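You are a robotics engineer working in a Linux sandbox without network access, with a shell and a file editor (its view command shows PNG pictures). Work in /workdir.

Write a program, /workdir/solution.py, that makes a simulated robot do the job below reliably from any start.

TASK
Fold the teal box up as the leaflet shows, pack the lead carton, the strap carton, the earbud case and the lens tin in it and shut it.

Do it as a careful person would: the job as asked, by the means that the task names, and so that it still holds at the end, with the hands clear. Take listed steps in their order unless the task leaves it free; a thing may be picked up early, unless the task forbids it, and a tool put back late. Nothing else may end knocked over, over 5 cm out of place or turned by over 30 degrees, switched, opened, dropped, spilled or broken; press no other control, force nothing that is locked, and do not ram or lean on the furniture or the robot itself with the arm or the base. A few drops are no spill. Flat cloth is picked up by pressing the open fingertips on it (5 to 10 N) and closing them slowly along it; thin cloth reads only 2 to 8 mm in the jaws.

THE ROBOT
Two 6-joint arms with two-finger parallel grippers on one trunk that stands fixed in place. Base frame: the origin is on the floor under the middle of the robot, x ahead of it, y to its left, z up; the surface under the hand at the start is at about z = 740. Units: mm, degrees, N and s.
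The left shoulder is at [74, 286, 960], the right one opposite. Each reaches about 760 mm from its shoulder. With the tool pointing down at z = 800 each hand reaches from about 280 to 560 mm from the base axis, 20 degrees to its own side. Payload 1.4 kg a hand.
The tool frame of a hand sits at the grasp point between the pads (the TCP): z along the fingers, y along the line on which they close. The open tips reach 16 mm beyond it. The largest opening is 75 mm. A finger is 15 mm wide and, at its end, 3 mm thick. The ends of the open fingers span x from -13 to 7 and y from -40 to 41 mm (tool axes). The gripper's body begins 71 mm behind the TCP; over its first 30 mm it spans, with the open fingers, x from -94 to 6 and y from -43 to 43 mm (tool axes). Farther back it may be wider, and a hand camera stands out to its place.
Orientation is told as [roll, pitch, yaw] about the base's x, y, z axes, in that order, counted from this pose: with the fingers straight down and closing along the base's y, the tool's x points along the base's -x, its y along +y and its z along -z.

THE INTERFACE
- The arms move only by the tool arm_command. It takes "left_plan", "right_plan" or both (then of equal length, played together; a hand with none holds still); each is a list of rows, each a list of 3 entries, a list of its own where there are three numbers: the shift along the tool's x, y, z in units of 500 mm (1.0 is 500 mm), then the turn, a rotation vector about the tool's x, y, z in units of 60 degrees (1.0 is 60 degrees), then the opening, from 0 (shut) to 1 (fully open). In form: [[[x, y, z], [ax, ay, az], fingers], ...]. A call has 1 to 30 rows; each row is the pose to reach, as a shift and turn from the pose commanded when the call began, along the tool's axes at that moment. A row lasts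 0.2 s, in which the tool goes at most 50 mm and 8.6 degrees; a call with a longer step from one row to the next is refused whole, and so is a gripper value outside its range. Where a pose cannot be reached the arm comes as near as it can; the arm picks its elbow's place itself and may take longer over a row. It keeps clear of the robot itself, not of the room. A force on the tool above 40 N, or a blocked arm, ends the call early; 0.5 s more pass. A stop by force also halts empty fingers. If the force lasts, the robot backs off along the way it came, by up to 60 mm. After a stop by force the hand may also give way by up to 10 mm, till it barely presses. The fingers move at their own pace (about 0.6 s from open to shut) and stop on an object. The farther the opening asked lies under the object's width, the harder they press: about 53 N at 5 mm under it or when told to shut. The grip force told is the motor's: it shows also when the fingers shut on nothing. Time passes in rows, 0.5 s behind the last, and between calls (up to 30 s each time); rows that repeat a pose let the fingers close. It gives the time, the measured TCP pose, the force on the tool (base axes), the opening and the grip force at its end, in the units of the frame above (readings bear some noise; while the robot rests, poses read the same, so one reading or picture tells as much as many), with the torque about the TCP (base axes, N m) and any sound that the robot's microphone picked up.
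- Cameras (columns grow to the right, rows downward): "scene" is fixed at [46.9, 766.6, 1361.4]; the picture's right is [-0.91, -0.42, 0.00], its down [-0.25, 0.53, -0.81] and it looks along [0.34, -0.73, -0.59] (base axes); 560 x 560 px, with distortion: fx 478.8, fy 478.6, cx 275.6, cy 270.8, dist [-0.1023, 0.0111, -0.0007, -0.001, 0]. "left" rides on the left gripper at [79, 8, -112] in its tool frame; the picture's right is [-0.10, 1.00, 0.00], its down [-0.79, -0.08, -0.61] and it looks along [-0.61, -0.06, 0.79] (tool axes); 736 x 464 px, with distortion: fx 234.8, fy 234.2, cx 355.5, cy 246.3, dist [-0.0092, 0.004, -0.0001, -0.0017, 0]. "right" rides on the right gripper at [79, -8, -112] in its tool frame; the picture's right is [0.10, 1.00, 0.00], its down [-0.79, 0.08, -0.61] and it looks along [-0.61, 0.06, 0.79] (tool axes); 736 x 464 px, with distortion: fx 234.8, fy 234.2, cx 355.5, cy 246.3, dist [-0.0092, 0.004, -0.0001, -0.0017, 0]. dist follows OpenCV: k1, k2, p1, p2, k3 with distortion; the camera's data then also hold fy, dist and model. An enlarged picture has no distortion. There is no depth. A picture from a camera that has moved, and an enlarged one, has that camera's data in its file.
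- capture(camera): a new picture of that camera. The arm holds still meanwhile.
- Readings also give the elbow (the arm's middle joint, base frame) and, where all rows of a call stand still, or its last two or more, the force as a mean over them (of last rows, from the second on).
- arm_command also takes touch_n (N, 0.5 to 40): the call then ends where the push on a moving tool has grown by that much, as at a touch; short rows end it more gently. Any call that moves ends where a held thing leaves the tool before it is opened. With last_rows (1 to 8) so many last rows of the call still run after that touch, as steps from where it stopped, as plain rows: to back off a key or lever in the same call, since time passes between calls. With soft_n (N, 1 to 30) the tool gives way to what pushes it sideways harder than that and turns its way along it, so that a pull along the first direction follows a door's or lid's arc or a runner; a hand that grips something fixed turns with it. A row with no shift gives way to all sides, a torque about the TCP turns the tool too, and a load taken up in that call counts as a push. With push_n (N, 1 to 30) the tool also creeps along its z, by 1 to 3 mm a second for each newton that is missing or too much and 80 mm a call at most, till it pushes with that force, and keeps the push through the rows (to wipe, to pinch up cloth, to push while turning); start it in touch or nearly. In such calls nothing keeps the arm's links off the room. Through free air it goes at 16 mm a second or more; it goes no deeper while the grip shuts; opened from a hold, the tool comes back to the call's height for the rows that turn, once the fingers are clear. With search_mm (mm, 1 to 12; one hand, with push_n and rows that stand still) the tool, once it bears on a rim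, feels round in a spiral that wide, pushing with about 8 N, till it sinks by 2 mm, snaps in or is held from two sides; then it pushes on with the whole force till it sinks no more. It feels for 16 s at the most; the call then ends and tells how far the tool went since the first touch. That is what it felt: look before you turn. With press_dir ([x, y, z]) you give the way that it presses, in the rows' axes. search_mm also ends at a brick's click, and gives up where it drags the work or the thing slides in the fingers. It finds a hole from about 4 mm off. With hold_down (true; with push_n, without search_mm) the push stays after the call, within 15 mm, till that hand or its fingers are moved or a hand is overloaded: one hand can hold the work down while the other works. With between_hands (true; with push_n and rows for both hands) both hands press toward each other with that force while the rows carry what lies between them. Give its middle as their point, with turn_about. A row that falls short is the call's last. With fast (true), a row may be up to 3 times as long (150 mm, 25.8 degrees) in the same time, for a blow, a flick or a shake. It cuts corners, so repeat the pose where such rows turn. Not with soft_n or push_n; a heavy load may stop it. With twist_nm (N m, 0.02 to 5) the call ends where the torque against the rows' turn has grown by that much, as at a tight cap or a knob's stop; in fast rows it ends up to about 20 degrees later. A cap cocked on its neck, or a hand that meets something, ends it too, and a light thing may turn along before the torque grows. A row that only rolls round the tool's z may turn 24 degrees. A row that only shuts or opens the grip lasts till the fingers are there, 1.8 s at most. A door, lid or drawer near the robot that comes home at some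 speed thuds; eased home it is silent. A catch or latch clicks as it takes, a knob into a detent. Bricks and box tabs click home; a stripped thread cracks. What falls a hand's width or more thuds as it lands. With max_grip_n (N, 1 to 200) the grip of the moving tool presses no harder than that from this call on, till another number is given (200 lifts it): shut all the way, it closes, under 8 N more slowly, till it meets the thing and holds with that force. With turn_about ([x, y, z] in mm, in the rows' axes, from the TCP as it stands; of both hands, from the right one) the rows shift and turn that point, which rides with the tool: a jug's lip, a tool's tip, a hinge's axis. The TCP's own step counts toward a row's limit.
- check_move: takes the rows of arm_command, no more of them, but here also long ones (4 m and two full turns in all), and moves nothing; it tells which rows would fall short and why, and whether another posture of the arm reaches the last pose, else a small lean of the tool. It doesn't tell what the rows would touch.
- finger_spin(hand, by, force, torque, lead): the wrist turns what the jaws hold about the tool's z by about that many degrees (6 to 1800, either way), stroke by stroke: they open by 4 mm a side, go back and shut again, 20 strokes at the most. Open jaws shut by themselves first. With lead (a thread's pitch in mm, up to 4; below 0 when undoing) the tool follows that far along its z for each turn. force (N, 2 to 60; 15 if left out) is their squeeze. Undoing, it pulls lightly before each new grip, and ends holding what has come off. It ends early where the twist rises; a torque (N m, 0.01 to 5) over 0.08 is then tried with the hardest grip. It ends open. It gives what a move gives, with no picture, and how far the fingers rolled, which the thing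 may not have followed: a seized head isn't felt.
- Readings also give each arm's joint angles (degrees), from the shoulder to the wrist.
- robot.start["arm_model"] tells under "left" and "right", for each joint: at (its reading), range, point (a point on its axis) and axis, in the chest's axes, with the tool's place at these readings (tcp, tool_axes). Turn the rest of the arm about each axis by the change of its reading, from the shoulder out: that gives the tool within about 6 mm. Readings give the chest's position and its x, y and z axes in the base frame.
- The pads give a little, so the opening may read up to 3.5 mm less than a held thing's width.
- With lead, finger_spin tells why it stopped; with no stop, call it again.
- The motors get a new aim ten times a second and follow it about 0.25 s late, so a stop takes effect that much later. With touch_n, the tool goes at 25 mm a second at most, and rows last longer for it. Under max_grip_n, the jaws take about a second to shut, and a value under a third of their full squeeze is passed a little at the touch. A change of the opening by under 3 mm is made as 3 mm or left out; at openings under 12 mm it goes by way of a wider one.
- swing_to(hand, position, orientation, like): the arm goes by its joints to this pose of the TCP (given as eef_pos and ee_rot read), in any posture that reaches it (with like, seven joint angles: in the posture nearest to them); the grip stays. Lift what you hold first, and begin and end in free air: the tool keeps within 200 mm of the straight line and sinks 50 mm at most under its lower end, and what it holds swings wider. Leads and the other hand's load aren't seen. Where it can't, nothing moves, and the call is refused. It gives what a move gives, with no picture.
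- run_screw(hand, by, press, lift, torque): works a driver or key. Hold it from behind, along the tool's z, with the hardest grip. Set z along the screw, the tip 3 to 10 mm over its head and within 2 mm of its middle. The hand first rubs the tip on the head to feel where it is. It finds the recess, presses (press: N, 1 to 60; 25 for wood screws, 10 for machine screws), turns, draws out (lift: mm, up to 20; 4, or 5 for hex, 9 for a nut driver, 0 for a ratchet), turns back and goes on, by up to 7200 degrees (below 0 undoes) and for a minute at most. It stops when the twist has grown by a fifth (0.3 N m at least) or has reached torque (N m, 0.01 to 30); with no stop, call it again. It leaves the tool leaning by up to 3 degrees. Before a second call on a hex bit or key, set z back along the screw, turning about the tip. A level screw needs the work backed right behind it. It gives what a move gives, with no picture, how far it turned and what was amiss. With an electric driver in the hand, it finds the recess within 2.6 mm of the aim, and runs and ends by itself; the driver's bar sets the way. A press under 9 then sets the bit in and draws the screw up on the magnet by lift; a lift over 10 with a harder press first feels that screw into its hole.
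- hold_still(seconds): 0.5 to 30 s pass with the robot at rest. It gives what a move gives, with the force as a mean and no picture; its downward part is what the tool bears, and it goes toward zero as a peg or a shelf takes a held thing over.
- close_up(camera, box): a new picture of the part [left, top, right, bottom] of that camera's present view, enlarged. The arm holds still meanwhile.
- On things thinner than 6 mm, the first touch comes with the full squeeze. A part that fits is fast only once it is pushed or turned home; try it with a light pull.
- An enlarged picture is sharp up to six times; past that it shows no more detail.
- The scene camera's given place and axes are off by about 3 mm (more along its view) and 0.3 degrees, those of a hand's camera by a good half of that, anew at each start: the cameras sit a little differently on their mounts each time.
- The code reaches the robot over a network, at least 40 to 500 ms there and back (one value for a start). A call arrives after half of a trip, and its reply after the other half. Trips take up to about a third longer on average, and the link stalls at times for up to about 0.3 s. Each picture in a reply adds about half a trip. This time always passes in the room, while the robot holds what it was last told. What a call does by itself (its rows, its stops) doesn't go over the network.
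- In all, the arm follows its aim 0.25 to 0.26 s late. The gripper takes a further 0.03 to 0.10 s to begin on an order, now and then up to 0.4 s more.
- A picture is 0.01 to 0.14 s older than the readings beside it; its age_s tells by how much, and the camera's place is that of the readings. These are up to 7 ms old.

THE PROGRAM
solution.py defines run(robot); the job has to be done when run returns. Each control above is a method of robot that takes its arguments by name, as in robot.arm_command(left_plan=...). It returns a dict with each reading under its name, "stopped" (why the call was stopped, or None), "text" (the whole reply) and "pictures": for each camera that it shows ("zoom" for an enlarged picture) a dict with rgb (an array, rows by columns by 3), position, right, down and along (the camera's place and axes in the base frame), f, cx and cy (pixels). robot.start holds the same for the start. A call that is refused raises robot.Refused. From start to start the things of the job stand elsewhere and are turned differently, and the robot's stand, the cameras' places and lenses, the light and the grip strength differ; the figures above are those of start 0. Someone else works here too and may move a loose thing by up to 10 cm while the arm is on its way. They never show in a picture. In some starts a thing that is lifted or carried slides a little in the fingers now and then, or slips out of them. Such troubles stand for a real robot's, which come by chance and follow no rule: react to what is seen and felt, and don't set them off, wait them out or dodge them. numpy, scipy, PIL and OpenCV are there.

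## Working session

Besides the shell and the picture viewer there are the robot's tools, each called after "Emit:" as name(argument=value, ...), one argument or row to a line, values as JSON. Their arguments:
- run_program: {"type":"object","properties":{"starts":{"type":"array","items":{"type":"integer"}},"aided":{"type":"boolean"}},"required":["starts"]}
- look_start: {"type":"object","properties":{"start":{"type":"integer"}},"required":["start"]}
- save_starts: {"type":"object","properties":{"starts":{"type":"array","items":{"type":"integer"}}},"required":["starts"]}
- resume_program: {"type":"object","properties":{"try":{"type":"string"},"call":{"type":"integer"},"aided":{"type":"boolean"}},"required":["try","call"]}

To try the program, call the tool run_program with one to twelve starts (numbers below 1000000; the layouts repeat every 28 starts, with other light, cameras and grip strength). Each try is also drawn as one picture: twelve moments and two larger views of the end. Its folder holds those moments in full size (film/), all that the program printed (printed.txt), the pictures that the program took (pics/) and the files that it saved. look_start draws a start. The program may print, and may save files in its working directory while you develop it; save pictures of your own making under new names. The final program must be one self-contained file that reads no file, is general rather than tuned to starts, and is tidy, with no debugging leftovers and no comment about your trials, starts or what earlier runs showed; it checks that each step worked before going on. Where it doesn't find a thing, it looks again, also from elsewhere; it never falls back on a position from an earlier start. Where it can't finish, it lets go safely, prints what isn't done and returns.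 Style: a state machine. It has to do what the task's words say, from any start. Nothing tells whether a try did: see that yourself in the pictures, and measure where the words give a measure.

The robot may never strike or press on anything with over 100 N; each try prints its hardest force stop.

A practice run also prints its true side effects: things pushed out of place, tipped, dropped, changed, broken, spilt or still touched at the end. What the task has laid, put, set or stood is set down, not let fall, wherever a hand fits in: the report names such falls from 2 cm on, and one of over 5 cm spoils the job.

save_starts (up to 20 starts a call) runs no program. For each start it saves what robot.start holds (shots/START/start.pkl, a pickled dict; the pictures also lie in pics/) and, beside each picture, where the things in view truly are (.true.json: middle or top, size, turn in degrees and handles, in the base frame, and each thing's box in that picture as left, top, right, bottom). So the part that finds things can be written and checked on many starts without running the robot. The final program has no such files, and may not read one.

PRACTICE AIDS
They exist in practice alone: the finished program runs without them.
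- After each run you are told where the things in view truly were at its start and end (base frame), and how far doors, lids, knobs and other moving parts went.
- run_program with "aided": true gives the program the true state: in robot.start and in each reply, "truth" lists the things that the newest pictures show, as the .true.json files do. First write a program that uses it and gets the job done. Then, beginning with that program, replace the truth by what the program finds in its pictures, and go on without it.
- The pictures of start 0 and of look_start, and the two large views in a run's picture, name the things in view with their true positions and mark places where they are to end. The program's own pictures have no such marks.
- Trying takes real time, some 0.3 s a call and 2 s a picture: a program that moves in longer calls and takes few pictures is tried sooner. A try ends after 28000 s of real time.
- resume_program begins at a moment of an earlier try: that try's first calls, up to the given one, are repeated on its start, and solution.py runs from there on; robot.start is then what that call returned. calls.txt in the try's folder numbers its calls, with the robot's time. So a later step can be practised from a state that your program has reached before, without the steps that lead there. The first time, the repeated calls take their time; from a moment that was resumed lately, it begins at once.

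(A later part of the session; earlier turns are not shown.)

View /workdir/tmp/a.png

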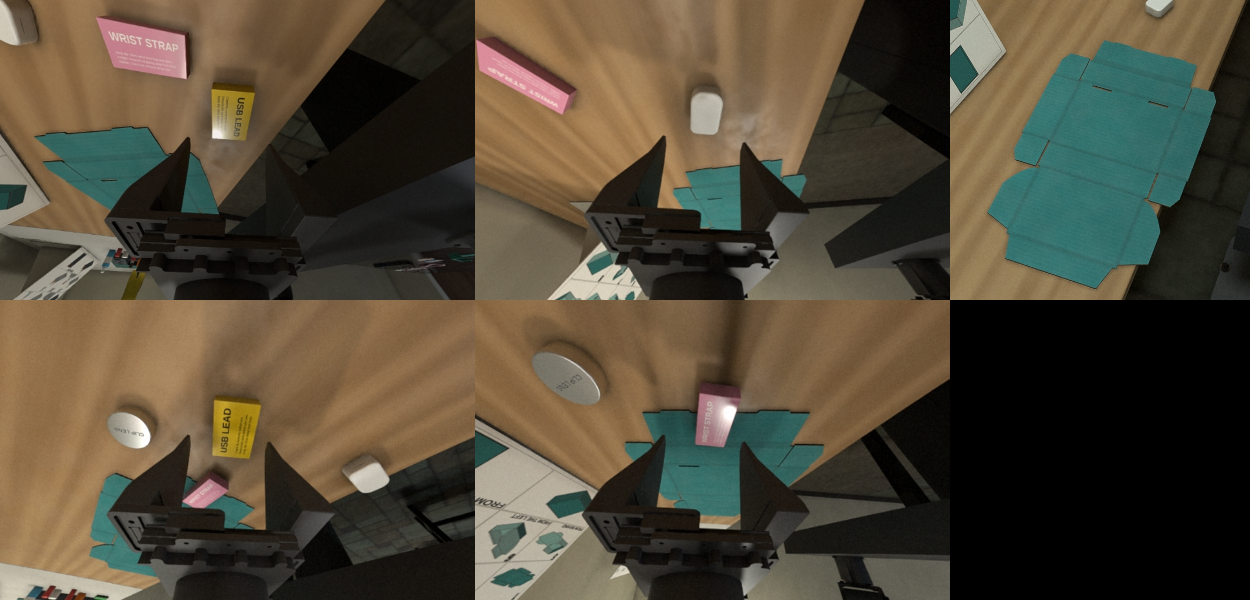

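```bash
cd /workdir && ls && wc -l src/* dev/* && cat src/a_geom* src/b_arms*
```

```text
dev
pics
runs
shots
solution.py
src
start0
tmp
   107 src/a_geom.py
   278 src/b_arms.py
   426 src/c_sight.py
   264 src/d_bench.py
   567 src/e_folds.py
   240 src/f_things.py
   100 src/g_shut.py
    94 src/h_job.py
    24 dev/bench_looks.py
    42 dev/cal1.py
    17 dev/cal2.py
    25 dev/cal3.py
    95 dev/dry.py
     1 dev/dryall.sh
    15 dev/e1.py
    13 dev/e10.py
    17 dev/e11.py
    27 dev/e12.py
    51 dev/e13.py
    21 dev/e14.py
    23 dev/e15.py
    26 dev/e16.py
    18 dev/e17.py
    23 dev/e18.py
    28 dev/e19.py
    10 dev/e2.py
    14 dev/e20.py
    34 dev/e21.py
    46 dev/e22.py
    34 dev/e23.py
     8 dev/e24.py
     7 dev/e25.py
    28 dev/e26.py
    17 dev/e27.py
    19 dev/e28.py
    16 dev/e29.py
    18 dev/e3.py
    27 dev/e30.py
    18 dev/e31.py
    27 dev/e32.py
    15 dev/e33.py
    16 dev/e34.py
    20 dev/e35.py
    16 dev/e36.py
    23 dev/e37.py
    26 dev/e38.py
    32 dev/e39.py
    12 dev/e4.py
    22 dev/e40.py
    35 dev/e41.py
    24 dev/e42.py
    37 dev/e43.py
    35 dev/e44.py
    29 dev/e45.py
    24 dev/e46.py
    38 dev/e47.py
    39 dev/e48.py
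    10 dev/e49.py
    17 dev/e5.py
    26 dev/e50.py
    25 dev/e51.py
    32 dev/e52.py
    36 dev/e53.py
    37 dev/e54.py
    15 dev/e6.py
    15 dev/e7.py
    22 dev/e8.py
    22 dev/e9.py
     9 dev/ed.py
    50 dev/fit0.py
    11 dev/fits.py
     1 dev/full.py
   117 dev/harness.py
     2 dev/l.sh
   104 dev/lib0.py
    69 dev/lib1.py
     9 dev/lid0.py
     7 dev/load.py
     6 dev/mk.py
     2 dev/model0.py
     7 dev/o.py
     3 dev/out.py
    23 dev/p1.py
    22 dev/p2.py
    22 dev/p3.py
    20 dev/p4.py
     1 dev/part.py
    16 dev/rect.py
    16 dev/sheet.py
    17 dev/sum.py
    17 dev/t1.py
    24 dev/t10.py
     8 dev/t11.py
    30 dev/t12.py
    22 dev/t13.py
    15 dev/t14.py
     7 dev/t15.py
    17 dev/t16.py
    14 dev/t17.py
    25 dev/t18.py
    23 dev/t19.py
    19 dev/t2.py
    14 dev/t20.py
    40 dev/t21.py
    16 dev/t22.py
    16 dev/t23.py
     6 dev/t24.py
    16 dev/t25.py
    11 dev/t3.py
    13 dev/t30.py
    23 dev/t31.py
    16 dev/t32.py
    23 dev/t33.py
    20 dev/t34.py
    14 dev/t35.py
    21 dev/t36.py
     6 dev/t37.py
    13 dev/t38.py
    12 dev/t39.py
    15 dev/t4.py
    24 dev/t40.py
    15 dev/t41.py
    14 dev/t42.py
    21 dev/t43.py
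    28 dev/t44.py
    25 dev/t45.py
    13 dev/t46.py
    13 dev/t47.py
    23 dev/t5.py
    13 dev/t6.py
    24 dev/t7.py
    23 dev/t8.py
    13 dev/t9.py
    15 dev/top.py
    11 dev/tops.py
  4890 total
from collections import Counter, namedtuple
from functools import cache
from itertools import product

import cv2
import numpy as np
from scipy.ndimage import map_coordinates
from scipy.optimize import least_squares
from scipy.spatial.transform import Rotation

TABLE_Z = 740.0
U, V, W = np.eye(3)
ZERO = np.zeros(3)
TOOL_DOWN = np.diag([-1.0, 1.0, -1.0])
HANDS = ("left", "right")


class Trouble(Exception):
    """A step cannot be done or did not work."""


# ---------------------------------------------------------------- geometry

def vec(*values):
    return np.array(values, float)


def unit(a):
    return a / np.linalg.norm(a)


def sin(deg):
    return np.sin(np.radians(deg))


def cos(deg):
    return np.cos(np.radians(deg))


def wrap(deg, period=360.0):
    return (deg + period / 2) % period - period / 2


def from_rotvec(deg):
    return cv2.Rodrigues(np.radians(np.asarray(deg, float)))[0]


def to_rotvec(R):
    return np.degrees(Rotation.from_matrix(R).as_rotvec())


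def turn(axis, deg):
    return from_rotvec(unit(np.asarray(axis, float)) * deg)


def heading(direction):
    return np.degrees(np.arctan2(direction[1], direction[0]))


def tool(yaw, pitch=0.0, roll=0.0):
    """Tool axes for the angles in which the robot reads its orientation."""
    return turn(W, yaw) @ turn(V, pitch) @ turn(U, roll) @ TOOL_DOWN


class Frame:
    """A rigid placement: local coordinates to outer ones."""

    def __init__(self, R=np.eye(3), t=ZERO):
        self.R, self.t = np.array(R, float), np.array(t, float)

    def __call__(self, points):
        return np.asarray(points, float) @ self.R.T + self.t

    def __matmul__(self, other):
        return Frame(self.R @ other.R, self(other.t))

    def inverse(self):
        return Frame(self.R.T, -self.R.T @ self.t)

    @staticmethod
    def about(point, R):
        return Frame(R, point - R @ point)

    @staticmethod
    def on_table(x, y, yaw):
        return Frame(turn(W, yaw), (x, y, TABLE_Z))

    @property
    def yaw(self):
        return heading(self.R[:, 0])

    def laid_flat(self):
        return Frame.on_table(*self.t[:2], self.yaw)


WORLD = Frame()


def apart(a, b):
    """Distance and angle between two frames."""
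    return np.linalg.norm(b.t - a.t), np.linalg.norm(to_rotvec(b.R @ a.R.T))


def between(a, b, share):
    return Frame(from_rotvec(share * to_rotvec(b.R @ a.R.T)) @ a.R, a.t + share * (b.t - a.t))


# -------------------------------------------------------------------- arms

JOINTS = [0, 1, 3, 4, 5, 6]                       # the readings that belong to moving joints
JOINT_PLAY = vec(0.27, 1.05, 0.8, 0.78, 0.78, 0.75)  # degrees by which friction holds a joint back
JOINT_SAG = vec(0.0, 0.1, 0.17, 0.05, 0.1, 0.0)
JOINT_STIFFNESS = vec(80, 80, 80, 11, 11, 11)     # N m / rad
STRAIGHT_ELBOW = 30.0
SPARE = vec(5, 5, 26, 6, 6, 6)                    # joint travel that a plan leaves unused
MOST_BEND = vec(105, 23)                          # mm and degrees by which a command may lead the tool
HULL = vec((0, 0, 0), (79, 0, -112), (-60, 0, -90), (0, 0, -185))   # TCP, camera, gripper, wrist
STAND = vec(205, 180, 230, 200)                   # how near in x these may come to the robot's stand
PARKED = vec(42, -15, 60, 0, 90, 0)               # high up, out of the scene camera's view
TIP = 16.0                                        # fingertips beyond the TCP
OPEN = 75.0

# A way point: the middle between the fingertips, the tool axes, the opening, the force that the
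# hand is to exert and its point of attack seen from that middle. None keeps the last value.
At = namedtuple("At", "tip R gap push lever", defaults=(None, None, None, None, ZERO))


class Chain:
    """Kinematics of one arm, from the model that the robot tells."""

    def __init__(self, model, chest):
        self.zero = np.array(model["at"])[JOINTS]
        self.offsets = np.zeros(6)      # by which the joints truly stand beyond their readings
        self.low, self.high = np.array(model["range"], float)[JOINTS].T
        self.low[2] = STRAIGHT_ELBOW
        self.points = chest(np.array(model["point"])[JOINTS])
        self.axes = np.array([unit(chest.R @ a) for a in np.array(model["axis"])[JOINTS]])
        axes = Rotation.from_matrix(np.array(model["tool_axes"]).T).as_matrix()
        self.tcp = chest @ Frame(axes, model["tcp"])

    def forward(self, q):
        """The TCP's frame, and each joint's point and axis."""
        R, t, points, axes = np.eye(3), ZERO, [], []
        for point, axis, angle in zip(self.points, self.axes, q + self.offsets - self.zero):
            points.append(R @ point + t)
            axes.append(R @ axis)
            Q = from_rotvec(axis * angle)
            R, t = R @ Q, t + R @ (point - Q @ point)
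        return Frame(R, t) @ self.tcp, np.array(points), np.array(axes)

    def as_read(self, q):
        """The TCP's frame as the robot itself reckons it."""
        return self.forward(q - self.offsets)[0]

    def bend(self, q, load):
        """By how much the command has to lead the joints, for the fingertips to exert a load."""
        tcp, points, axes = self.forward(q)
        torque = np.cross(axes, (tcp(W * TIP) - points) / 1000) @ load[:3] + axes @ load[3:]
        bend = np.degrees(torque / JOINT_STIFFNESS)
        return bend / max(1.0, *(apart(tcp, self.forward(q + bend)[0]) / MOST_BEND))

    def inverse(self, goal, q, margin=1.0):
        """Joint angles near q for a TCP frame, and how far they miss it."""
        for _ in range(30):
            tcp, points, axes = self.forward(q)
            miss = np.r_[goal.t - tcp.t, np.radians(to_rotvec(goal.R @ tcp.R.T)) * 200]
            if np.linalg.norm(miss) < 0.1:
                break
            J = np.vstack([np.cross(axes, tcp.t - points).T, axes.T * 200])
            step = np.degrees(np.linalg.solve(J.T @ J + 25 * np.eye(6), J.T @ miss))
            q = np.clip(q + step * min(1, 20 / np.abs(step).max()), self.low + margin, self.high - np.minimum(margin, 6))
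        return q, np.linalg.norm(miss)

    def solve(self, goal, margin=1.0):
        """Like inverse, from the usual elbow-up posture."""
        shoulder = self.points[0]
        bearing = heading(goal.t - shoulder)
        roll = wrap(heading(goal.R[:, 1]) - 90 - bearing)
        mirror = np.sign(shoulder[1])
        return self.inverse(goal, vec(-mirror * bearing, 40, 95, 35, 90, np.clip(mirror * roll, -110, 110)), margin)


class Arm:
    """One arm: what it is meant to do, what it was told, and what it reads."""

    def __init__(self, name, reading):
        self.name = name
        chest = Frame(np.array(reading["chest axes"]).T, reading["chest position"])
        self.chain = Chain(reading["arm_model"][name], chest)
        self.gap = OPEN
        self.read(reading)
        self.told = self.reading
        self.start_over()

    def read(self, reading):
        roll, pitch, yaw = reading[self.name + "_ee_rot"]
        self.reading = Frame(tool(yaw, pitch, roll), reading[self.name + "_eef_pos"])
        self.joints = np.array(reading[self.name + "_joint angles"])[JOINTS]
        self.force = np.array(reading[self.name + "_wrist_force"])
        self.opening = reading[self.name + "_finger_gap"]
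        self.squeeze = reading[self.name + "_finger_force"]

    def start_over(self):
        self.aim = self.joints
        self.sense, self.trim, self.load = np.zeros(6), np.zeros(6), np.zeros(6)

    def correction(self):
        """What turns a pose that the robot tells for this hand into the true one."""
        return self.chain.forward(self.joints)[0] @ self.chain.as_read(self.joints).inverse()

    def tip_in(self, frame):
        """The frame of the fingertips' middle, as measured, in the given frame."""
        return frame.inverse() @ self.correction() @ self.reading @ Frame(t=W * TIP)

    def aim_in(self, frame):
        return frame.inverse() @ self.chain.forward(self.aim)[0] @ Frame(t=W * TIP)

    @staticmethod
    def tcp_for(frame, tip, R):
        return frame @ Frame(R, tip - TIP * R[:, 2])

    @staticmethod
    def load_for(frame, at):
        return np.r_[frame.R @ at.push, frame.R @ np.cross(at.lever, at.push) / 1000]

    def row(self, q, load, gap):
        """The pose to tell so that the soft, sticky joints come to q and exert the load."""
        self.sense = np.clip(self.sense + (q - self.aim) / 0.12, -1, 1)
        self.aim, self.load, self.gap = q, load, gap
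        told = q + JOINT_PLAY * self.sense - JOINT_SAG + self.trim + self.chain.bend(q, load)
        return self.chain.as_read(np.clip(told, self.chain.low + 0.5, self.chain.high - 0.5)), gap

    def stations(self, frame, way):
        """Fingertip frame, load and opening: now and at each way point."""
        result = [(self.aim_in(frame), self.load, self.gap)]
        for at in way:
            now, load, gap = result[-1]
            if at.push is not None:
                load = self.load_for(frame, at)
            result.append((Frame(now.R if at.R is None else at.R, now.t if at.tip is None else at.tip),
                           load, gap if at.gap is None else at.gap))
        return result

    def along(self, frame, stations, counts):
        """Joint angles, loads and openings for straight lines between the stations."""
        q, steps = self.aim, []
        for (now, load, gap), (goal, new_load, new_gap), count in zip(stations, stations[1:], counts):
            for s in np.arange(1, count + 1) / count:
                tip = between(now, goal, s)
                q, miss = self.chain.inverse(self.tcp_for(frame, tip.t, tip.R), q)
                if miss > 6:
                    raise Trouble(f"the {self.name} hand cannot reach {frame(tip.t).round()}")
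                steps.append((q, load + s * (new_load - load), gap + s * (new_gap - gap) if new_gap else 0.0))
        return steps

    def reaches(self, frame, way):
        """Whether all way points are in reach, clear of the stand and with some joint travel to spare."""
        for at in way:
            goal = self.tcp_for(frame, at.tip, at.R)
            if not self.clear(goal):
                return False
            q, miss = self.chain.solve(goal, SPARE)
            if at.push is not None:
                goal = self.chain.forward(q + self.chain.bend(q, self.load_for(frame, at)))[0]
            if miss > 1 or not self.clear(goal):
                return False
        return True

    @staticmethod
    def clear(tcp):
        x, _, z = tcp(HULL).T
        return (x + 0.4 * np.maximum(812 - z, 0) > STAND).all()

    def across(self, frame, at):
        """The same for a swing by the joints, through free air."""
        goal = self.tcp_for(frame, at.tip, at.R)
        q, miss = self.chain.solve(goal)
        if miss > 6:
            raise Trouble(f"the {self.name} hand cannot reach {goal.t.round()}")
        return self.by_joints(q, self.gap if at.gap is None else at.gap)

    def by_joints(self, q, gap):
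        count = int(np.ceil(max(np.abs(q - self.aim) / vec(4, 4, 4, 6, 6, 7)) + 1e-6))
        return [(self.aim + s * (q - self.aim), np.zeros(6), gap) for s in np.arange(1, count + 1) / count]


class Arms:
    """Sends the motions of both arms and takes their pictures."""

    def __init__(self, robot):
        self.robot = robot
        self.left, self.right = (Arm(name, robot.start) for name in HANDS)
        self.scene_correction = WORLD
        self.clicks = 0

    def call(self, control, **arguments):
        try:
            reply = getattr(self.robot, control)(**arguments)
        except self.robot.Refused as refusal:
            raise Trouble(f"the robot refused: {refusal}") from None
        if "left_eef_pos" in reply:
            self.left.read(reply)
            self.right.read(reply)
        self.clicks += str(reply.get("heard")).count("click")
        return reply

    def move(self, frame, ways, speed=20.0, spin=6.0, **options):
        """Lead the arms of the dict through their way points, in step; speeds are per row."""
        stations = {arm: arm.stations(frame, way) for arm, way in ways.items()}
        counts = np.ones(max(map(len, ways.values())), int)
        for own in stations.values():
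            for k, ((now, load, _), (goal, new_load, _)) in enumerate(zip(own, own[1:])):
                shift, swing = apart(now, goal)
                rows = max(shift / speed, swing / spin, np.linalg.norm((new_load - load)[:3]) / 5)
                counts[k] = max(counts[k], np.ceil(rows - 1e-3))
        self.play({arm: arm.along(frame, own, counts) for arm, own in stations.items()}, **options)

    def swing(self, frame, goals):
        self.play({arm: arm.across(frame, at) for arm, at in goals.items()})

    def settle(self, arm):
        """Take out what the joints' friction has left of a move."""
        miss = arm.aim - arm.joints
        off = np.abs(miss) > vec(0.12, 0.12, 0.15, 0.35, 0.35, 0.6)
        if off.any():
            onward = off & (miss * arm.sense > 0.9 * np.abs(miss))
            arm.trim = np.where(onward, miss, 0.0)
            arm.sense = np.where(off, np.sign(miss), arm.sense)
            self.play({arm: [(arm.aim, arm.load, arm.gap)] * 2})
            arm.trim = np.zeros(6)

    def play(self, steps, **options):
        rows = self.short_rows({arm: [arm.row(*step) for step in own] for arm, own in self.eased(steps).items()})
        for first in range(0, len(rows), 30):
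            part, plans = rows[first:first + 30], {}
            for arm in steps:
                back = arm.told.inverse()
                plans[arm.name + "_plan"] = [[(back(pose.t) / 500).tolist(), (to_rotvec(back.R @ pose.R) / 60).tolist(),
                                              float(np.clip(gap / OPEN, 0, 1))]
                                             for pose, gap in (row[arm] for row in part)]
            reply = self.call("arm_command", **plans, **options)
            why = reply["stopped"] or next((line for line in reply["text"].splitlines() if "out of reach" in line), None)
            for arm in steps:
                arm.told = arm.reading if why else part[-1][arm][0]
            if why:
                raise Trouble(f"a move ended early: {why}")

    def anchor(self, arm):
        """Tell the arm its pose outright, so that both agree on it after a move that ended early."""
        roll, pitch, yaw = Rotation.from_matrix(arm.told.R @ TOOL_DOWN).as_euler("xyz", degrees=True)
        self.call("swing_to", hand=arm.name, position=arm.told.t.tolist(), orientation=[roll, pitch, yaw])

    @staticmethod
    def eased(steps):
        """The steps, divided where a stretched arm would move its joints fast under a load."""
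        last, result = {arm: (arm.aim, arm.load) for arm in steps}, {arm: [] for arm in steps}
        for k in range(max(map(len, steps.values()))):
            goal = {arm: own[min(k, len(own) - 1)] for arm, own in steps.items()}
            count = 1 + int(max(np.abs(q - last[arm][0])[1:3].max() / np.interp(q[2], (60, 100), (1.0, 3.5))
                                * (np.linalg.norm(load[:3]) > 8) for arm, (q, load, _) in goal.items()))
            for arm, (q, load, gap) in goal.items():
                result[arm] += [(q + s * (last[arm][0] - q), load + s * (last[arm][1] - load), gap)
                                for s in np.arange(count)[::-1] / count]
                last[arm] = q, load
        return result

    @staticmethod
    def short_rows(poses):
        """Rows for all arms together, none longer than the robot takes them."""
        last, rows = {arm: arm.told for arm in poses}, []
        for k in range(max(map(len, poses.values()))):
            goal = {arm: own[min(k, len(own) - 1)] for arm, own in poses.items()}
            count = int(np.max([vec(*apart(last[arm], goal[arm][0])) / (48, 8.4) for arm in poses])) + 1
            rows += [{arm: (between(last[arm], pose, s), gap) for arm, (pose, gap) in goal.items()}
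                     for s in np.arange(1, count + 1) / count]
            last = {arm: pose for arm, (pose, _) in goal.items()}
        return rows

    def picture(self, camera, box=None):
        if box is None:
            picture = Picture(self.call("capture", camera=camera)["pictures"][camera])
        else:
            picture = Picture(self.call("close_up", camera=camera, box=[float(b) for b in box])["pictures"]["zoom"])
        picture.camera = (getattr(self, camera).correction() if camera in HANDS else self.scene_correction) @ picture.camera
        return picture
```

```bash
cd /workdir && cat src/c_sight*
```

```text
# ----------------------------------------------------------------- pictures

class Picture:
    """A picture with its camera."""

    def __init__(self, data):
        self.rgb = data["rgb"]
        self.height, self.width = self.rgb.shape[:2]
        self.camera = Frame(np.array([data["right"], data["down"], data["along"]]).T, data["position"])
        self.focal = vec(data["f"], data.get("fy", data["f"]))
        self.centre = vec(data["cx"], data["cy"])
        self.dist = np.array(data.get("dist", np.zeros(5)), float)
        smooth = cv2.GaussianBlur(self.rgb.astype(np.float32), (0, 0), 0.6)
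        self.teal = (smooth[..., 1:].mean(-1) - smooth[..., 0]) / (smooth.mean(-1) + 12)
        grey = (np.abs(self.teal - 0.04) < 0.19) & (smooth.mean(-1) < 95)
        self.veil = cv2.morphologyEx(grey.astype(np.float32), cv2.MORPH_OPEN, np.ones((5, 5)))     # the grippers

    def project(self, points):
        local = (np.asarray(points, float) - self.camera.t) @ self.camera.R
        depth = np.maximum(local[..., 2], 1.0)
        x, y = local[..., 0] / depth, local[..., 1] / depth
        k1, k2, p1, p2, k3 = self.dist
        r2 = x * x + y * y
        k = 1 + k1 * r2 + k2 * r2 ** 2 + k3 * r2 ** 3
        bent = np.stack([x * k + 2 * p1 * x * y + p2 * (r2 + 2 * x * x),
                         y * k + p1 * (r2 + 2 * y * y) + 2 * p2 * x * y], -1)
        return np.where((r2 < 4)[..., None], bent * self.focal + self.centre, -1e4)

    def rays(self, pixels):
        K = np.array([[self.focal[0], 0, self.centre[0]], [0, self.focal[1], self.centre[1]], [0, 0, 1]])
        flat = cv2.undistortPoints(np.asarray(pixels, float).reshape(-1, 1, 2), K, self.dist)[:, 0]
        return np.c_[flat, np.ones(len(flat))] @ self.camera.R.T

    def holds(self, pixels, border=3):
        x, y = pixels[..., 0], pixels[..., 1]
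        return (x > border) & (x < self.width - border) & (y > border) & (y < self.height - border)

    def tints(self):
        """Masks of the colours that matter, judged against the wood of the table."""
        r, g, b = np.log(cv2.GaussianBlur(self.rgb.astype(np.float32), (0, 0), 0.8) + 2).transpose(2, 0, 1)
        wood = (np.abs(r - g - 0.32) < 0.22) & (np.abs(b - g + 0.45) < 0.25) & (g > 3.8)
        red, blue, level = (c - np.median(c[wood] if wood.any() else c) for c in (r - g, b - g, g))
        grey = (blue > 0.16) & (np.abs(red + 0.26) < 0.18)
        return {"yellow": (blue < -0.35) & (np.abs(red + 0.05) < 0.25) & (level > -1.2),
                "pink": (blue > 0.2) & (red > -0.04) & (level > -1.2), "pale": grey & (level > -0.4),
                "robot": (blue > 0.1) & (red > -0.5) & (level <= -0.4), "wood": wood}

    def from_above(self, plane, reach):
        """A function that maps a mask of the picture on a plane, with a cell for each millimetre."""
        x, y = np.meshgrid(np.arange(-reach[0], reach[0]), np.arange(-reach[1], reach[1]))
        pixels = np.float32(self.project(plane(np.stack([x, y, 0 * x], -1))))
        return lambda mask, outside=0: cv2.remap(np.float32(mask), pixels, None, cv2.INTER_LINEAR, borderValue=outside) > 0.5

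    @staticmethod
    def sample(image, pixels):
        return map_coordinates(image, [pixels[..., 1], pixels[..., 0]], order=1, mode="nearest")


def climb(merit, start, steps):
    """A summit of the merit near the start, and its height; the steps are halved three times."""
    best, height = np.array(start, float), merit(*start)
    for scale in (1, 0.5, 0.25, 0.125):
        risen = True
        while risen:
            risen = False
            for step in np.r_[np.diag(steps), -np.diag(steps)] * scale:
                found = merit(*(best + step))
                if found > height:
                    best, height, risen = best + step, found, True
    return best, height


def hull_of(points):
    return cv2.convexHull(np.float32(points)[:, :2].copy())[:, 0]


def depth_in(points, point):
    """How far a point lies within the hull of the points, seen from above; below 0 outside of it."""
    return cv2.pointPolygonTest(hull_of(points), (float(point[0]), float(point[1])), True)


def filled(shape, *polygons):
    canvas = np.zeros(shape, np.uint8)
    for polygon in polygons:
        cv2.fillPoly(canvas, [np.round(np.clip(polygon, -2000, 2000) * 8).astype(np.int32)], 1, shift=3)
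    return canvas > 0


# ------------------------------------------------------------------ the box
# Box frame: u across the blank, v towards the lid, w up from the table; origin under the
# middle of the bottom. Panels are given as they lie in the flat blank.

CARD = 2.7


class Panel:
    def __init__(self, parent, hinge, outward, outline, creases, holes=()):
        self.parent, self.outward = parent, outward
        self.hinge = vec(*hinge, CARD / 2)
        self.axis = np.cross(outward, W)
        self.outline = np.array(outline, float)
        self.length = ((self.outline - hinge) @ outward[:2]).max()
        rim = np.array(self.rim_of(self.outline, creases, 1)
                       + [point for hole in holes for point in self.rim_of(np.array(hole), (), -1)])
        self.rim, self.normals, self.on_crease = rim[:, :3], rim[:, 3:6], rim[:, 6] > 0
        self.corner = self.outline.min(0) - 2
        self.mask = np.zeros(((self.outline.max(0) - self.corner + 2) * 2).astype(int)[::-1], np.uint8)
        cv2.fillPoly(self.mask, [np.round((np.array(line) - self.corner) * 2).astype(np.int32)
                                 for line in (outline, *holes)], 1)

    @staticmethod
    def rim_of(line, creases, side):
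        ends = np.roll(line, -1, 0)
        side = side * np.sign((line[:, 0] * ends[:, 1] - line[:, 1] * ends[:, 0]).sum())
        rim = []
        for index, (a, b) in enumerate(zip(line, ends)):
            size = np.linalg.norm(b - a)
            along = (b - a) / size
            rim += [(*(a + along * s), CARD / 2, side * along[1], -side * along[0], 0, index in creases)
                    for s in np.arange(2.5, size - 2.5, 4.0)]
        return rim

    def covers(self, points):
        cell = np.round((points[..., :2] - self.corner) * 2).astype(int)
        return self.mask[np.clip(cell[..., 1], 0, self.mask.shape[0] - 1),
                         np.clip(cell[..., 0], 0, self.mask.shape[1] - 1)] > 0


def blank_panels():
    def both(half):
        return half + [(-u, v) for u, v in half[::-1]]

    slots = [[(s * 34.7, -73.5), (s * 71.3, -73.5), (s * 71.3, -69), (s * 34.7, -69)] for s in (-1, 1)]
    panels = {
        "bottom": Panel(None, (0, 0), V, both([(96.6, -76.7), (96.6, 76.6)]), (0, 1, 2, 3), slots),
        "front": Panel("bottom", (0, -76.7), -V, both([(97, -76.7), (97, -129.7)]), (1, 3)),
        "top": Panel("front", (0, -129.7), -V, both([(93.2, -129.7), (93.2, -136.3)]), (1, 3)),
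        "inner": Panel("top", (0, -136.3), -V, both([(93, -136.3), (90.3, -187.5), (70, -187.5), (68, -190.5),
                                                    (37, -190.5), (35.5, -187.5)]), (11,)),
        "back": Panel("bottom", (0, 76.6), V, both([(96, 76.6), (96, 129.7)]), (1, 3)),
        "lid": Panel("back", (0, 129.7), V, both([(92.3, 129.7), (92.3, 272.6)]), (0, 1, 2, 3)),
        "flap": Panel("lid", (0, 272.6), V, both([(86.5, 272.6), (75, 314.5)]), (3,)),
    }
    wing = [(92.3, 135), (98, 136.5), (108.5, 141), (118.5, 151), (127.5, 165), (136.3, 183), (136.3, 245.7),
            (92.3, 263)]
    ear = [(98.7, 73.3), (146.7, 73.3), (146.7, 114), (136.8, 132.6), (98.7, 132.6)]
    for s, side in ((-1, "left"), (1, "right")):
        panels[f"{side} side"] = Panel("bottom", (s * 96.6, 0), s * U, [
            (s * 96.6, -73.3), (s * 148.5, -73.3), (s * 148.5, 73.3), (s * 96.6, 73.3)], (0, 2, 3))
        panels[f"{side} wing"] = Panel("lid", (s * 92.3, 210), s * U, [(s * u, v) for u, v in wing], (7,))
        for e, end in ((-1, "front"), (1, "back")):
            panels[f"{side} {end} ear"] = Panel(f"{side} side", (s * 122, e * 73.3), e * V,
                                                [(s * u, e * v) for u, v in ear], (0,))
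    return panels


PANELS = blank_panels()
HINGES = [name for name in PANELS if name != "bottom"]
LOCKED = {"front": 90, "top": 83, "inner": 97, "left side": 90, "right side": 90, "left front ear": 90, "right front ear": 90}
UPRIGHT = 82.0          # a front wall that stands so steeply by itself is held by its tabs
RIM_PANEL = np.concatenate([[k] * len(p.rim) for k, p in enumerate(PANELS.values())])
RIM_CREASE = np.concatenate([p.on_crease for p in PANELS.values()])


def panel_frames(pose, angles):
    """For each panel, where its points in the flat blank have got to."""
    frames = {"bottom": pose}
    for name in HINGES:
        panel = PANELS[name]
        frames[name] = frames[panel.parent] @ Frame.about(panel.hinge, turn(panel.axis, angles[name]))
    return frames


def card_in_the_way(frames, eye, points):
    """Per panel and point: where the ray from the eye meets the panel, 1 being the point itself."""
    hits = np.full((len(PANELS), len(points)), np.inf)
    for k, (name, panel) in enumerate(PANELS.items()):
        back = frames[name].inverse()
        start = back(eye)
        ray = back(points) - start
        share = (CARD / 2 - start[2]) / np.where(np.abs(ray[:, 2]) < 1e-6, 1e-6, ray[:, 2])
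        met = (share > 0) & (share < 50)
        met[met] = panel.covers(start + share[met, None] * ray[met])
        hits[k, met] = share[met]
    return hits


Rim = namedtuple("Rim", "points pixels across panel")


def visible_rim(picture, frames):
    """The points of the card's rim at which the picture should change from teal to something else."""
    eye = picture.camera.t
    points, normals, faces = [], [], []
    for name, panel in PANELS.items():
        frame = frames[name]
        face = frame.R[:, 2] * np.sign((eye - frame(panel.hinge)) @ frame.R[:, 2])
        points.append(frame(panel.rim) + face * CARD / 2)
        normals.append(panel.normals @ frame.R.T)
        faces.append(np.tile(face, (len(panel.rim), 1)))
    points, normals, faces = map(np.concatenate, (points, normals, faces))
    sight = eye - points
    distance = np.linalg.norm(sight, axis=1)
    sight /= distance[:, None]
    pixels = picture.project(points)
    tangent = picture.project(points + np.cross(faces, normals)) - pixels
    across = tangent[:, ::-1] * (1, -1) / (np.linalg.norm(tangent, axis=1)[:, None] + 1e-9)
    stretch = ((picture.project(points + normals) - pixels) * across).sum(1)
    across *= np.sign(stretch)[:, None]
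    scale = picture.focal[0] / distance
    facing, cut = (faces * sight).sum(1), (normals * sight).sum(1)
    beyond = points + normals * np.clip(1.6 / (np.abs(stretch) + 1e-6), 1.2, 12)[:, None] - faces * CARD / 2
    hits = card_in_the_way(frames, eye, np.r_[points - normals - faces * CARD / 2, beyond])
    hits[RIM_PANEL, np.arange(len(points))] = np.inf
    hidden, behind = hits.min(0).reshape(2, -1)
    shows_cut = ~RIM_CREASE & (cut * CARD * scale > 1.2) & (behind > 1.01)
    seen = picture.holds(pixels) & (hidden > 0.995)
    own = seen & (facing > np.where(RIM_CREASE, 0.01, 0.1)) & (np.isinf(behind) | shows_cut)
    other = seen & shows_cut & np.isfinite(behind) & (cut * CARD * scale > 2.5)
    far_side = points[other] - faces[other] * CARD
    return Rim(np.r_[points[own], far_side], np.r_[pixels[own], picture.project(far_side)],
               np.r_[across[own], -across[other]], np.r_[RIM_PANEL[own], RIM_PANEL[other]])


def find_edges(picture, rim, reach):
    """For each rim point, the offset in pixels to the nearest place where the teal ends, or nan."""
    offsets = np.arange(-reach - 3, reach + 4.01, 0.5)
    pixels = rim.pixels[:, None] + rim.across[:, None] * offsets[:, None]
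    profile = picture.sample(picture.teal, pixels)
    drop = profile[:, 4:-8] - profile[:, 8:-4]
    before, at, after = drop[:, :-2], drop[:, 1:-1], drop[:, 2:]
    veiled = picture.sample(picture.veil, pixels[:, 13:-1]) > 0.5
    edge = (at >= before) & (at > after) & (at > 0.15) & (profile[:, 3:-11] > 0.25) & ~veiled
    places = offsets[7:-7]
    nearest = np.where(edge, np.abs(places), np.inf).argmin(1)
    pick = np.arange(len(nearest)), nearest
    curve = np.minimum(before[pick] - 2 * at[pick] + after[pick], -1e-6)
    return np.where(edge[pick], places[nearest] + 0.25 * (before[pick] - after[pick]) / curve, np.nan)


def unveiled(picture, rim):
    """Which rim points are not behind the robot."""
    inside, outside = rim.pixels - 2 * rim.across, rim.pixels + 3 * rim.across
    return (np.abs(picture.sample(picture.teal, inside) - 0.07) > 0.2) & (picture.sample(picture.veil, outside) < 0.5)


def moved_by(name):
    """Which panels turn with a hinge."""
    def below(panel):
        return panel is not None and (panel == name or below(PANELS[panel].parent))
    return np.array([below(panel) for panel in PANELS])


MOVED_BY = {name: moved_by(name) for name in HINGES}
Fit = namedtuple("Fit", "pose angles matched share")
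ROUGH = (25, 25, 6, 2, 2, 8)            # doubts about the box's pose, in mm and degrees
ON_TABLE = (15, 15, 2, 0.7, 0.7, 6)


def fit_box(picture, guess, doubt, pose, angles, loose, ignore, reaches):
    """Fit the box's pose, within some doubt of a guess, and the loose hinges' angles to the edges in a picture."""
    angles, first = dict(angles), dict(angles)
    ignored = np.any([MOVED_BY[name] for name in ignore] + [np.zeros(len(PANELS), bool)], 0)
    for reach in reaches:
        for _ in range(2):
            frames = panel_frames(pose, angles)
            rim = visible_rim(picture, frames)
            rim = Rim(*(part[~ignored[rim.panel]] for part in rim))
            offsets = find_edges(picture, rim, reach)
            found = ~np.isnan(offsets)
            if found.sum() < 12:
                return Fit(pose, angles, 0, 0.0)
            points, pixels, across, panel = (part[found] for part in rim)
            offsets, middle = offsets[found], points.mean(0)
            motions = [np.tile(axis, (len(points), 1)) for axis in np.eye(3)]
            motions += [np.cross(axis, points - middle) * np.radians(1) for axis in np.eye(3)]
            for name in loose:
                frame, own = frames[name], PANELS[name]
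                motions.append(np.cross(frame.R @ own.axis, points - frame(own.hinge))
                               * np.radians(1) * MOVED_BY[name][panel, None])
            J = np.array([((picture.project(points + 0.1 * m) - pixels) * across).sum(1) * 10 for m in motions]).T
            prior = (reach / np.r_[doubt, np.full(len(loose), 4.0)]) ** 2
            gone = np.r_[middle - guess(pose.inverse()(middle)), to_rotvec(pose.R @ guess.R.T),
                         [angles[name] - first[name] for name in loose]]
            step = np.zeros(len(prior))
            for _ in range(3):
                weight = 1 / (1 + ((offsets - J @ step) / (reach / 4)) ** 2)
                step = np.linalg.solve(J.T @ (J * weight[:, None]) + np.diag(prior),
                                       J.T @ (weight * offsets) - prior * gone)
            pose = Frame(t=step[:3]) @ Frame.about(middle, from_rotvec(step[3:6])) @ pose
            for name, change in zip(loose, step[6:]):
                angles[name] += change
    matched = int((np.abs(offsets) < 1.2).sum())
    return Fit(pose, angles, matched, matched / max(matched, unveiled(picture, rim).sum(), 1))


def spot_checks(picture):
    """Points on rays through a coarse grid of pixels, and how much it counts that card lies on each."""
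    pixels = np.stack(np.meshgrid(np.arange(4, picture.width, 8), np.arange(4, picture.height, 8)), -1).reshape(-1, 2)
    weights = np.where(picture.sample(picture.teal, pixels) > 0.25, 0.5, -0.25 * (1 - picture.sample(picture.veil, pixels)))
    return picture.camera.t + picture.rays(pixels) * 100, weights


def agreement(picture, spots, pose, angles, reach):
    """Points of the card's rim and area that the picture confirms, less those that it refutes."""
    frames = panel_frames(pose, angles)
    rim = visible_rim(picture, frames)
    closeness = np.nan_to_num(1 - (find_edges(picture, rim, reach) / (reach + 1)) ** 2)
    covered = np.isfinite(card_in_the_way(frames, picture.camera.t, spots[0])).any(0)
    return closeness.sum() - 0.5 * ((closeness == 0) & unveiled(picture, rim)).sum() + spots[1] @ covered


def springy(angles):
    """The hinges of panels that neither lie on the table nor are held by the locked front wall."""
    def raised(name):
        return name != "bottom" and (abs(angles[name]) > 5 or raised(PANELS[name].parent))

    return [name for name in HINGES if raised(name) and not (angles["front"] > UPRIGHT and name in LOCKED)]


def measure_box(picture, guess, angles, ranges, doubt=ON_TABLE):
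    """Like fit_box, for hinges of which no more is known than a range of angles."""
    loose = [name for name in springy(angles) if name not in ranges]
    pose = fit_box(picture, guess, doubt, guess, angles, [], ranges, (24, 16)).pose
    pose, angles, *_ = fit_box(picture, guess, doubt, pose, angles, loose, ranges, (12, 8, 5, 3))
    expected, spots = dict(angles), spot_checks(picture)

    def best(names, step, reach):
        def merit(values):
            trial = dict(zip(names, values))
            return (agreement(picture, spots, pose, {**angles, **trial}, reach)
                    - 0.03 * sum(abs(trial[name] - expected[name]) for name in names))
        return zip(names, max(product(*(np.arange(ranges[n][0], ranges[n][1] + 1, step) for n in names)), key=merit))

    for first, second in zip(ranges, list(ranges)[1:]):
        if MOVED_BY[first][list(PANELS).index(second)] and min(np.ptp(ranges[first]), np.ptp(ranges[second])) > 25:
            angles.update(best((first, second), 5.0, 6))
            angles = fit_box(picture, guess, doubt, pose, angles, [first, second], [], (6, 4)).angles
    for name in ranges:
        angles.update(best((name,), 2.0, 3))
    return fit_box(picture, guess, doubt, pose, angles, loose + list(ranges), [], (4, 3, 2))


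def card_outlines(angles):
    return [frame(np.insert(PANELS[name].outline, 2, CARD / 2, 1)) for name, frame in panel_frames(WORLD, angles).items()]


def find_box(picture, angles, ranges, yaws):
    """The pose on the table in which the box best covers the largest patch of teal, and how well it does."""
    teal = cv2.morphologyEx(np.uint8(picture.teal > 0.25), cv2.MORPH_OPEN, np.ones((3, 3)))
    count, labels, stats, _ = cv2.connectedComponentsWithStats(cv2.dilate(teal, np.ones((5, 5))))
    if count < 2:
        return None, 0.0
    teal = ((labels == 1 + stats[1:, 4].argmax()) & (teal > 0))[::2, ::2]
    loose = [name for name in ("front", "back", "lid") if name in ranges]
    limits = np.reshape([ranges[name] for name in loose], (-1, 2)).T
    breaks = np.cumsum([len(panel.outline) for panel in PANELS.values()])[:-1]

    @cache
    def corners(*values):
        return np.concatenate(card_outlines({**angles, **dict(zip(loose, np.clip(values, *limits)))}))

    def likeness(x, y, yaw, *values):
        shown = filled(teal.shape, *np.split(picture.project(Frame.on_table(x, y, yaw)(corners(*values))) / 2, breaks))
        return (shown & teal).sum() / (shown | teal).sum()

    def summit(yaw, values):
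        middle = (corners(*values).min(0) + corners(*values).max(0)) / 2
        x, y, _ = picture.camera.t + ray * (TABLE_Z + middle[2] - picture.camera.t[2]) / ray[2] - turn(W, yaw) @ middle
        return climb(likeness, (x, y, yaw, *values), [12, 12, 8] + [12] * len(loose))

    ray = picture.rays(np.argwhere(teal).mean(0)[::-1] * 2)[0]
    guesses = {tuple(angles[name] for name in loose), *map(tuple, limits)}
    place, merit = max((summit(*start) for start in product(yaws, guesses)), key=lambda top: top[1])
    return Frame.on_table(*place[:3]), merit


# --------------------------------------------------------------- the things

class Thing:
    """A thing to pack; its x runs along its longer side."""

    def __init__(self, length, width, height, rounding, tint):
        self.length, self.width, self.height, self.tint = length, width, height, tint
        self.round = rounding * 2 == width
        self.outline = np.array([(np.sign(cos(corner + 45)) * (length / 2 - rounding) + rounding * cos(corner + arc),
                                  np.sign(sin(corner + 45)) * (width / 2 - rounding) + rounding * sin(corner + arc), 0)
                                 for corner in (0, 90, 180, 270) for arc in (0, 22, 45, 68, 90)])


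THINGS = {"lead carton": Thing(66, 46, 20, 0, "yellow"), "strap carton": Thing(70, 36, 17, 0, "pink"),
          "earbud case": Thing(58, 38, 21, 11, "pale"), "lens tin": Thing(46, 46, 18, 23, "pale")}
Sighting = namedtuple("Sighting", "pose likeness")


def sightings(picture, thing, floor, reach):
    """Where the picture shows something like the thing, on the floor given and within reach of its origin."""
    view = picture.from_above(floor @ Frame(t=W * thing.height), reach)
    tints = picture.tints()
    own, hidden = view(tints[thing.tint]), view(tints["robot"], outside=1) & ~view(tints[thing.tint])
    own = cv2.morphologyEx(own.astype(np.uint8), cv2.MORPH_CLOSE, np.ones((5, 5)))
    count, labels, stats, middles = cv2.connectedComponentsWithStats(cv2.morphologyEx(own, cv2.MORPH_OPEN, np.ones((9, 9))))
    eye, found = floor.inverse()(picture.camera.t), []
    for label in range(1, count):
        place, size, area = stats[label, :2], stats[label, 2:4], stats[label, 4]
        if not 0.3 < area / (thing.length * thing.width) < 3.5 or place.min() == 0 or (place + size - 2 * vec(*reach)).max() == 0:
            continue
        corner = np.maximum(middles[label].astype(int) - 75, 0)
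        window = np.s_[corner[1]:corner[1] + 150, corner[0]:corner[0] + 150]
        blob = (cv2.dilate((labels[window] == label).astype(np.uint8), np.ones((7, 7))) & own[window]) > 0
        other, shift = (own[window] == 0) & ~hidden[window], vec(*reach) - corner

        def likeness(x, y, yaw):
            top = (thing.outline @ turn(W, yaw).T)[:, :2] + (x, y)
            foot = top + (eye[:2] - top) * thing.height / eye[2]
            face = filled(blob.shape, top + shift)
            whole = filled(blob.shape, hull_of(np.r_[top, foot] + shift))
            shown = face if thing.tint == "pale" else whole
            return (whole & blob).sum() / (blob.sum() + (shown & other).sum() + 0.25 * (shown & hidden[window]).sum())

        first = middles[label] - reach
        (x, y, yaw), merit = max((climb(likeness, (*first, yaw), (6, 6, 10)) for yaw in (0, 60, 120)), key=lambda top: top[1])
        found.append(Sighting(floor @ Frame(turn(W, yaw), (x, y, 0)), merit))
    return found
```

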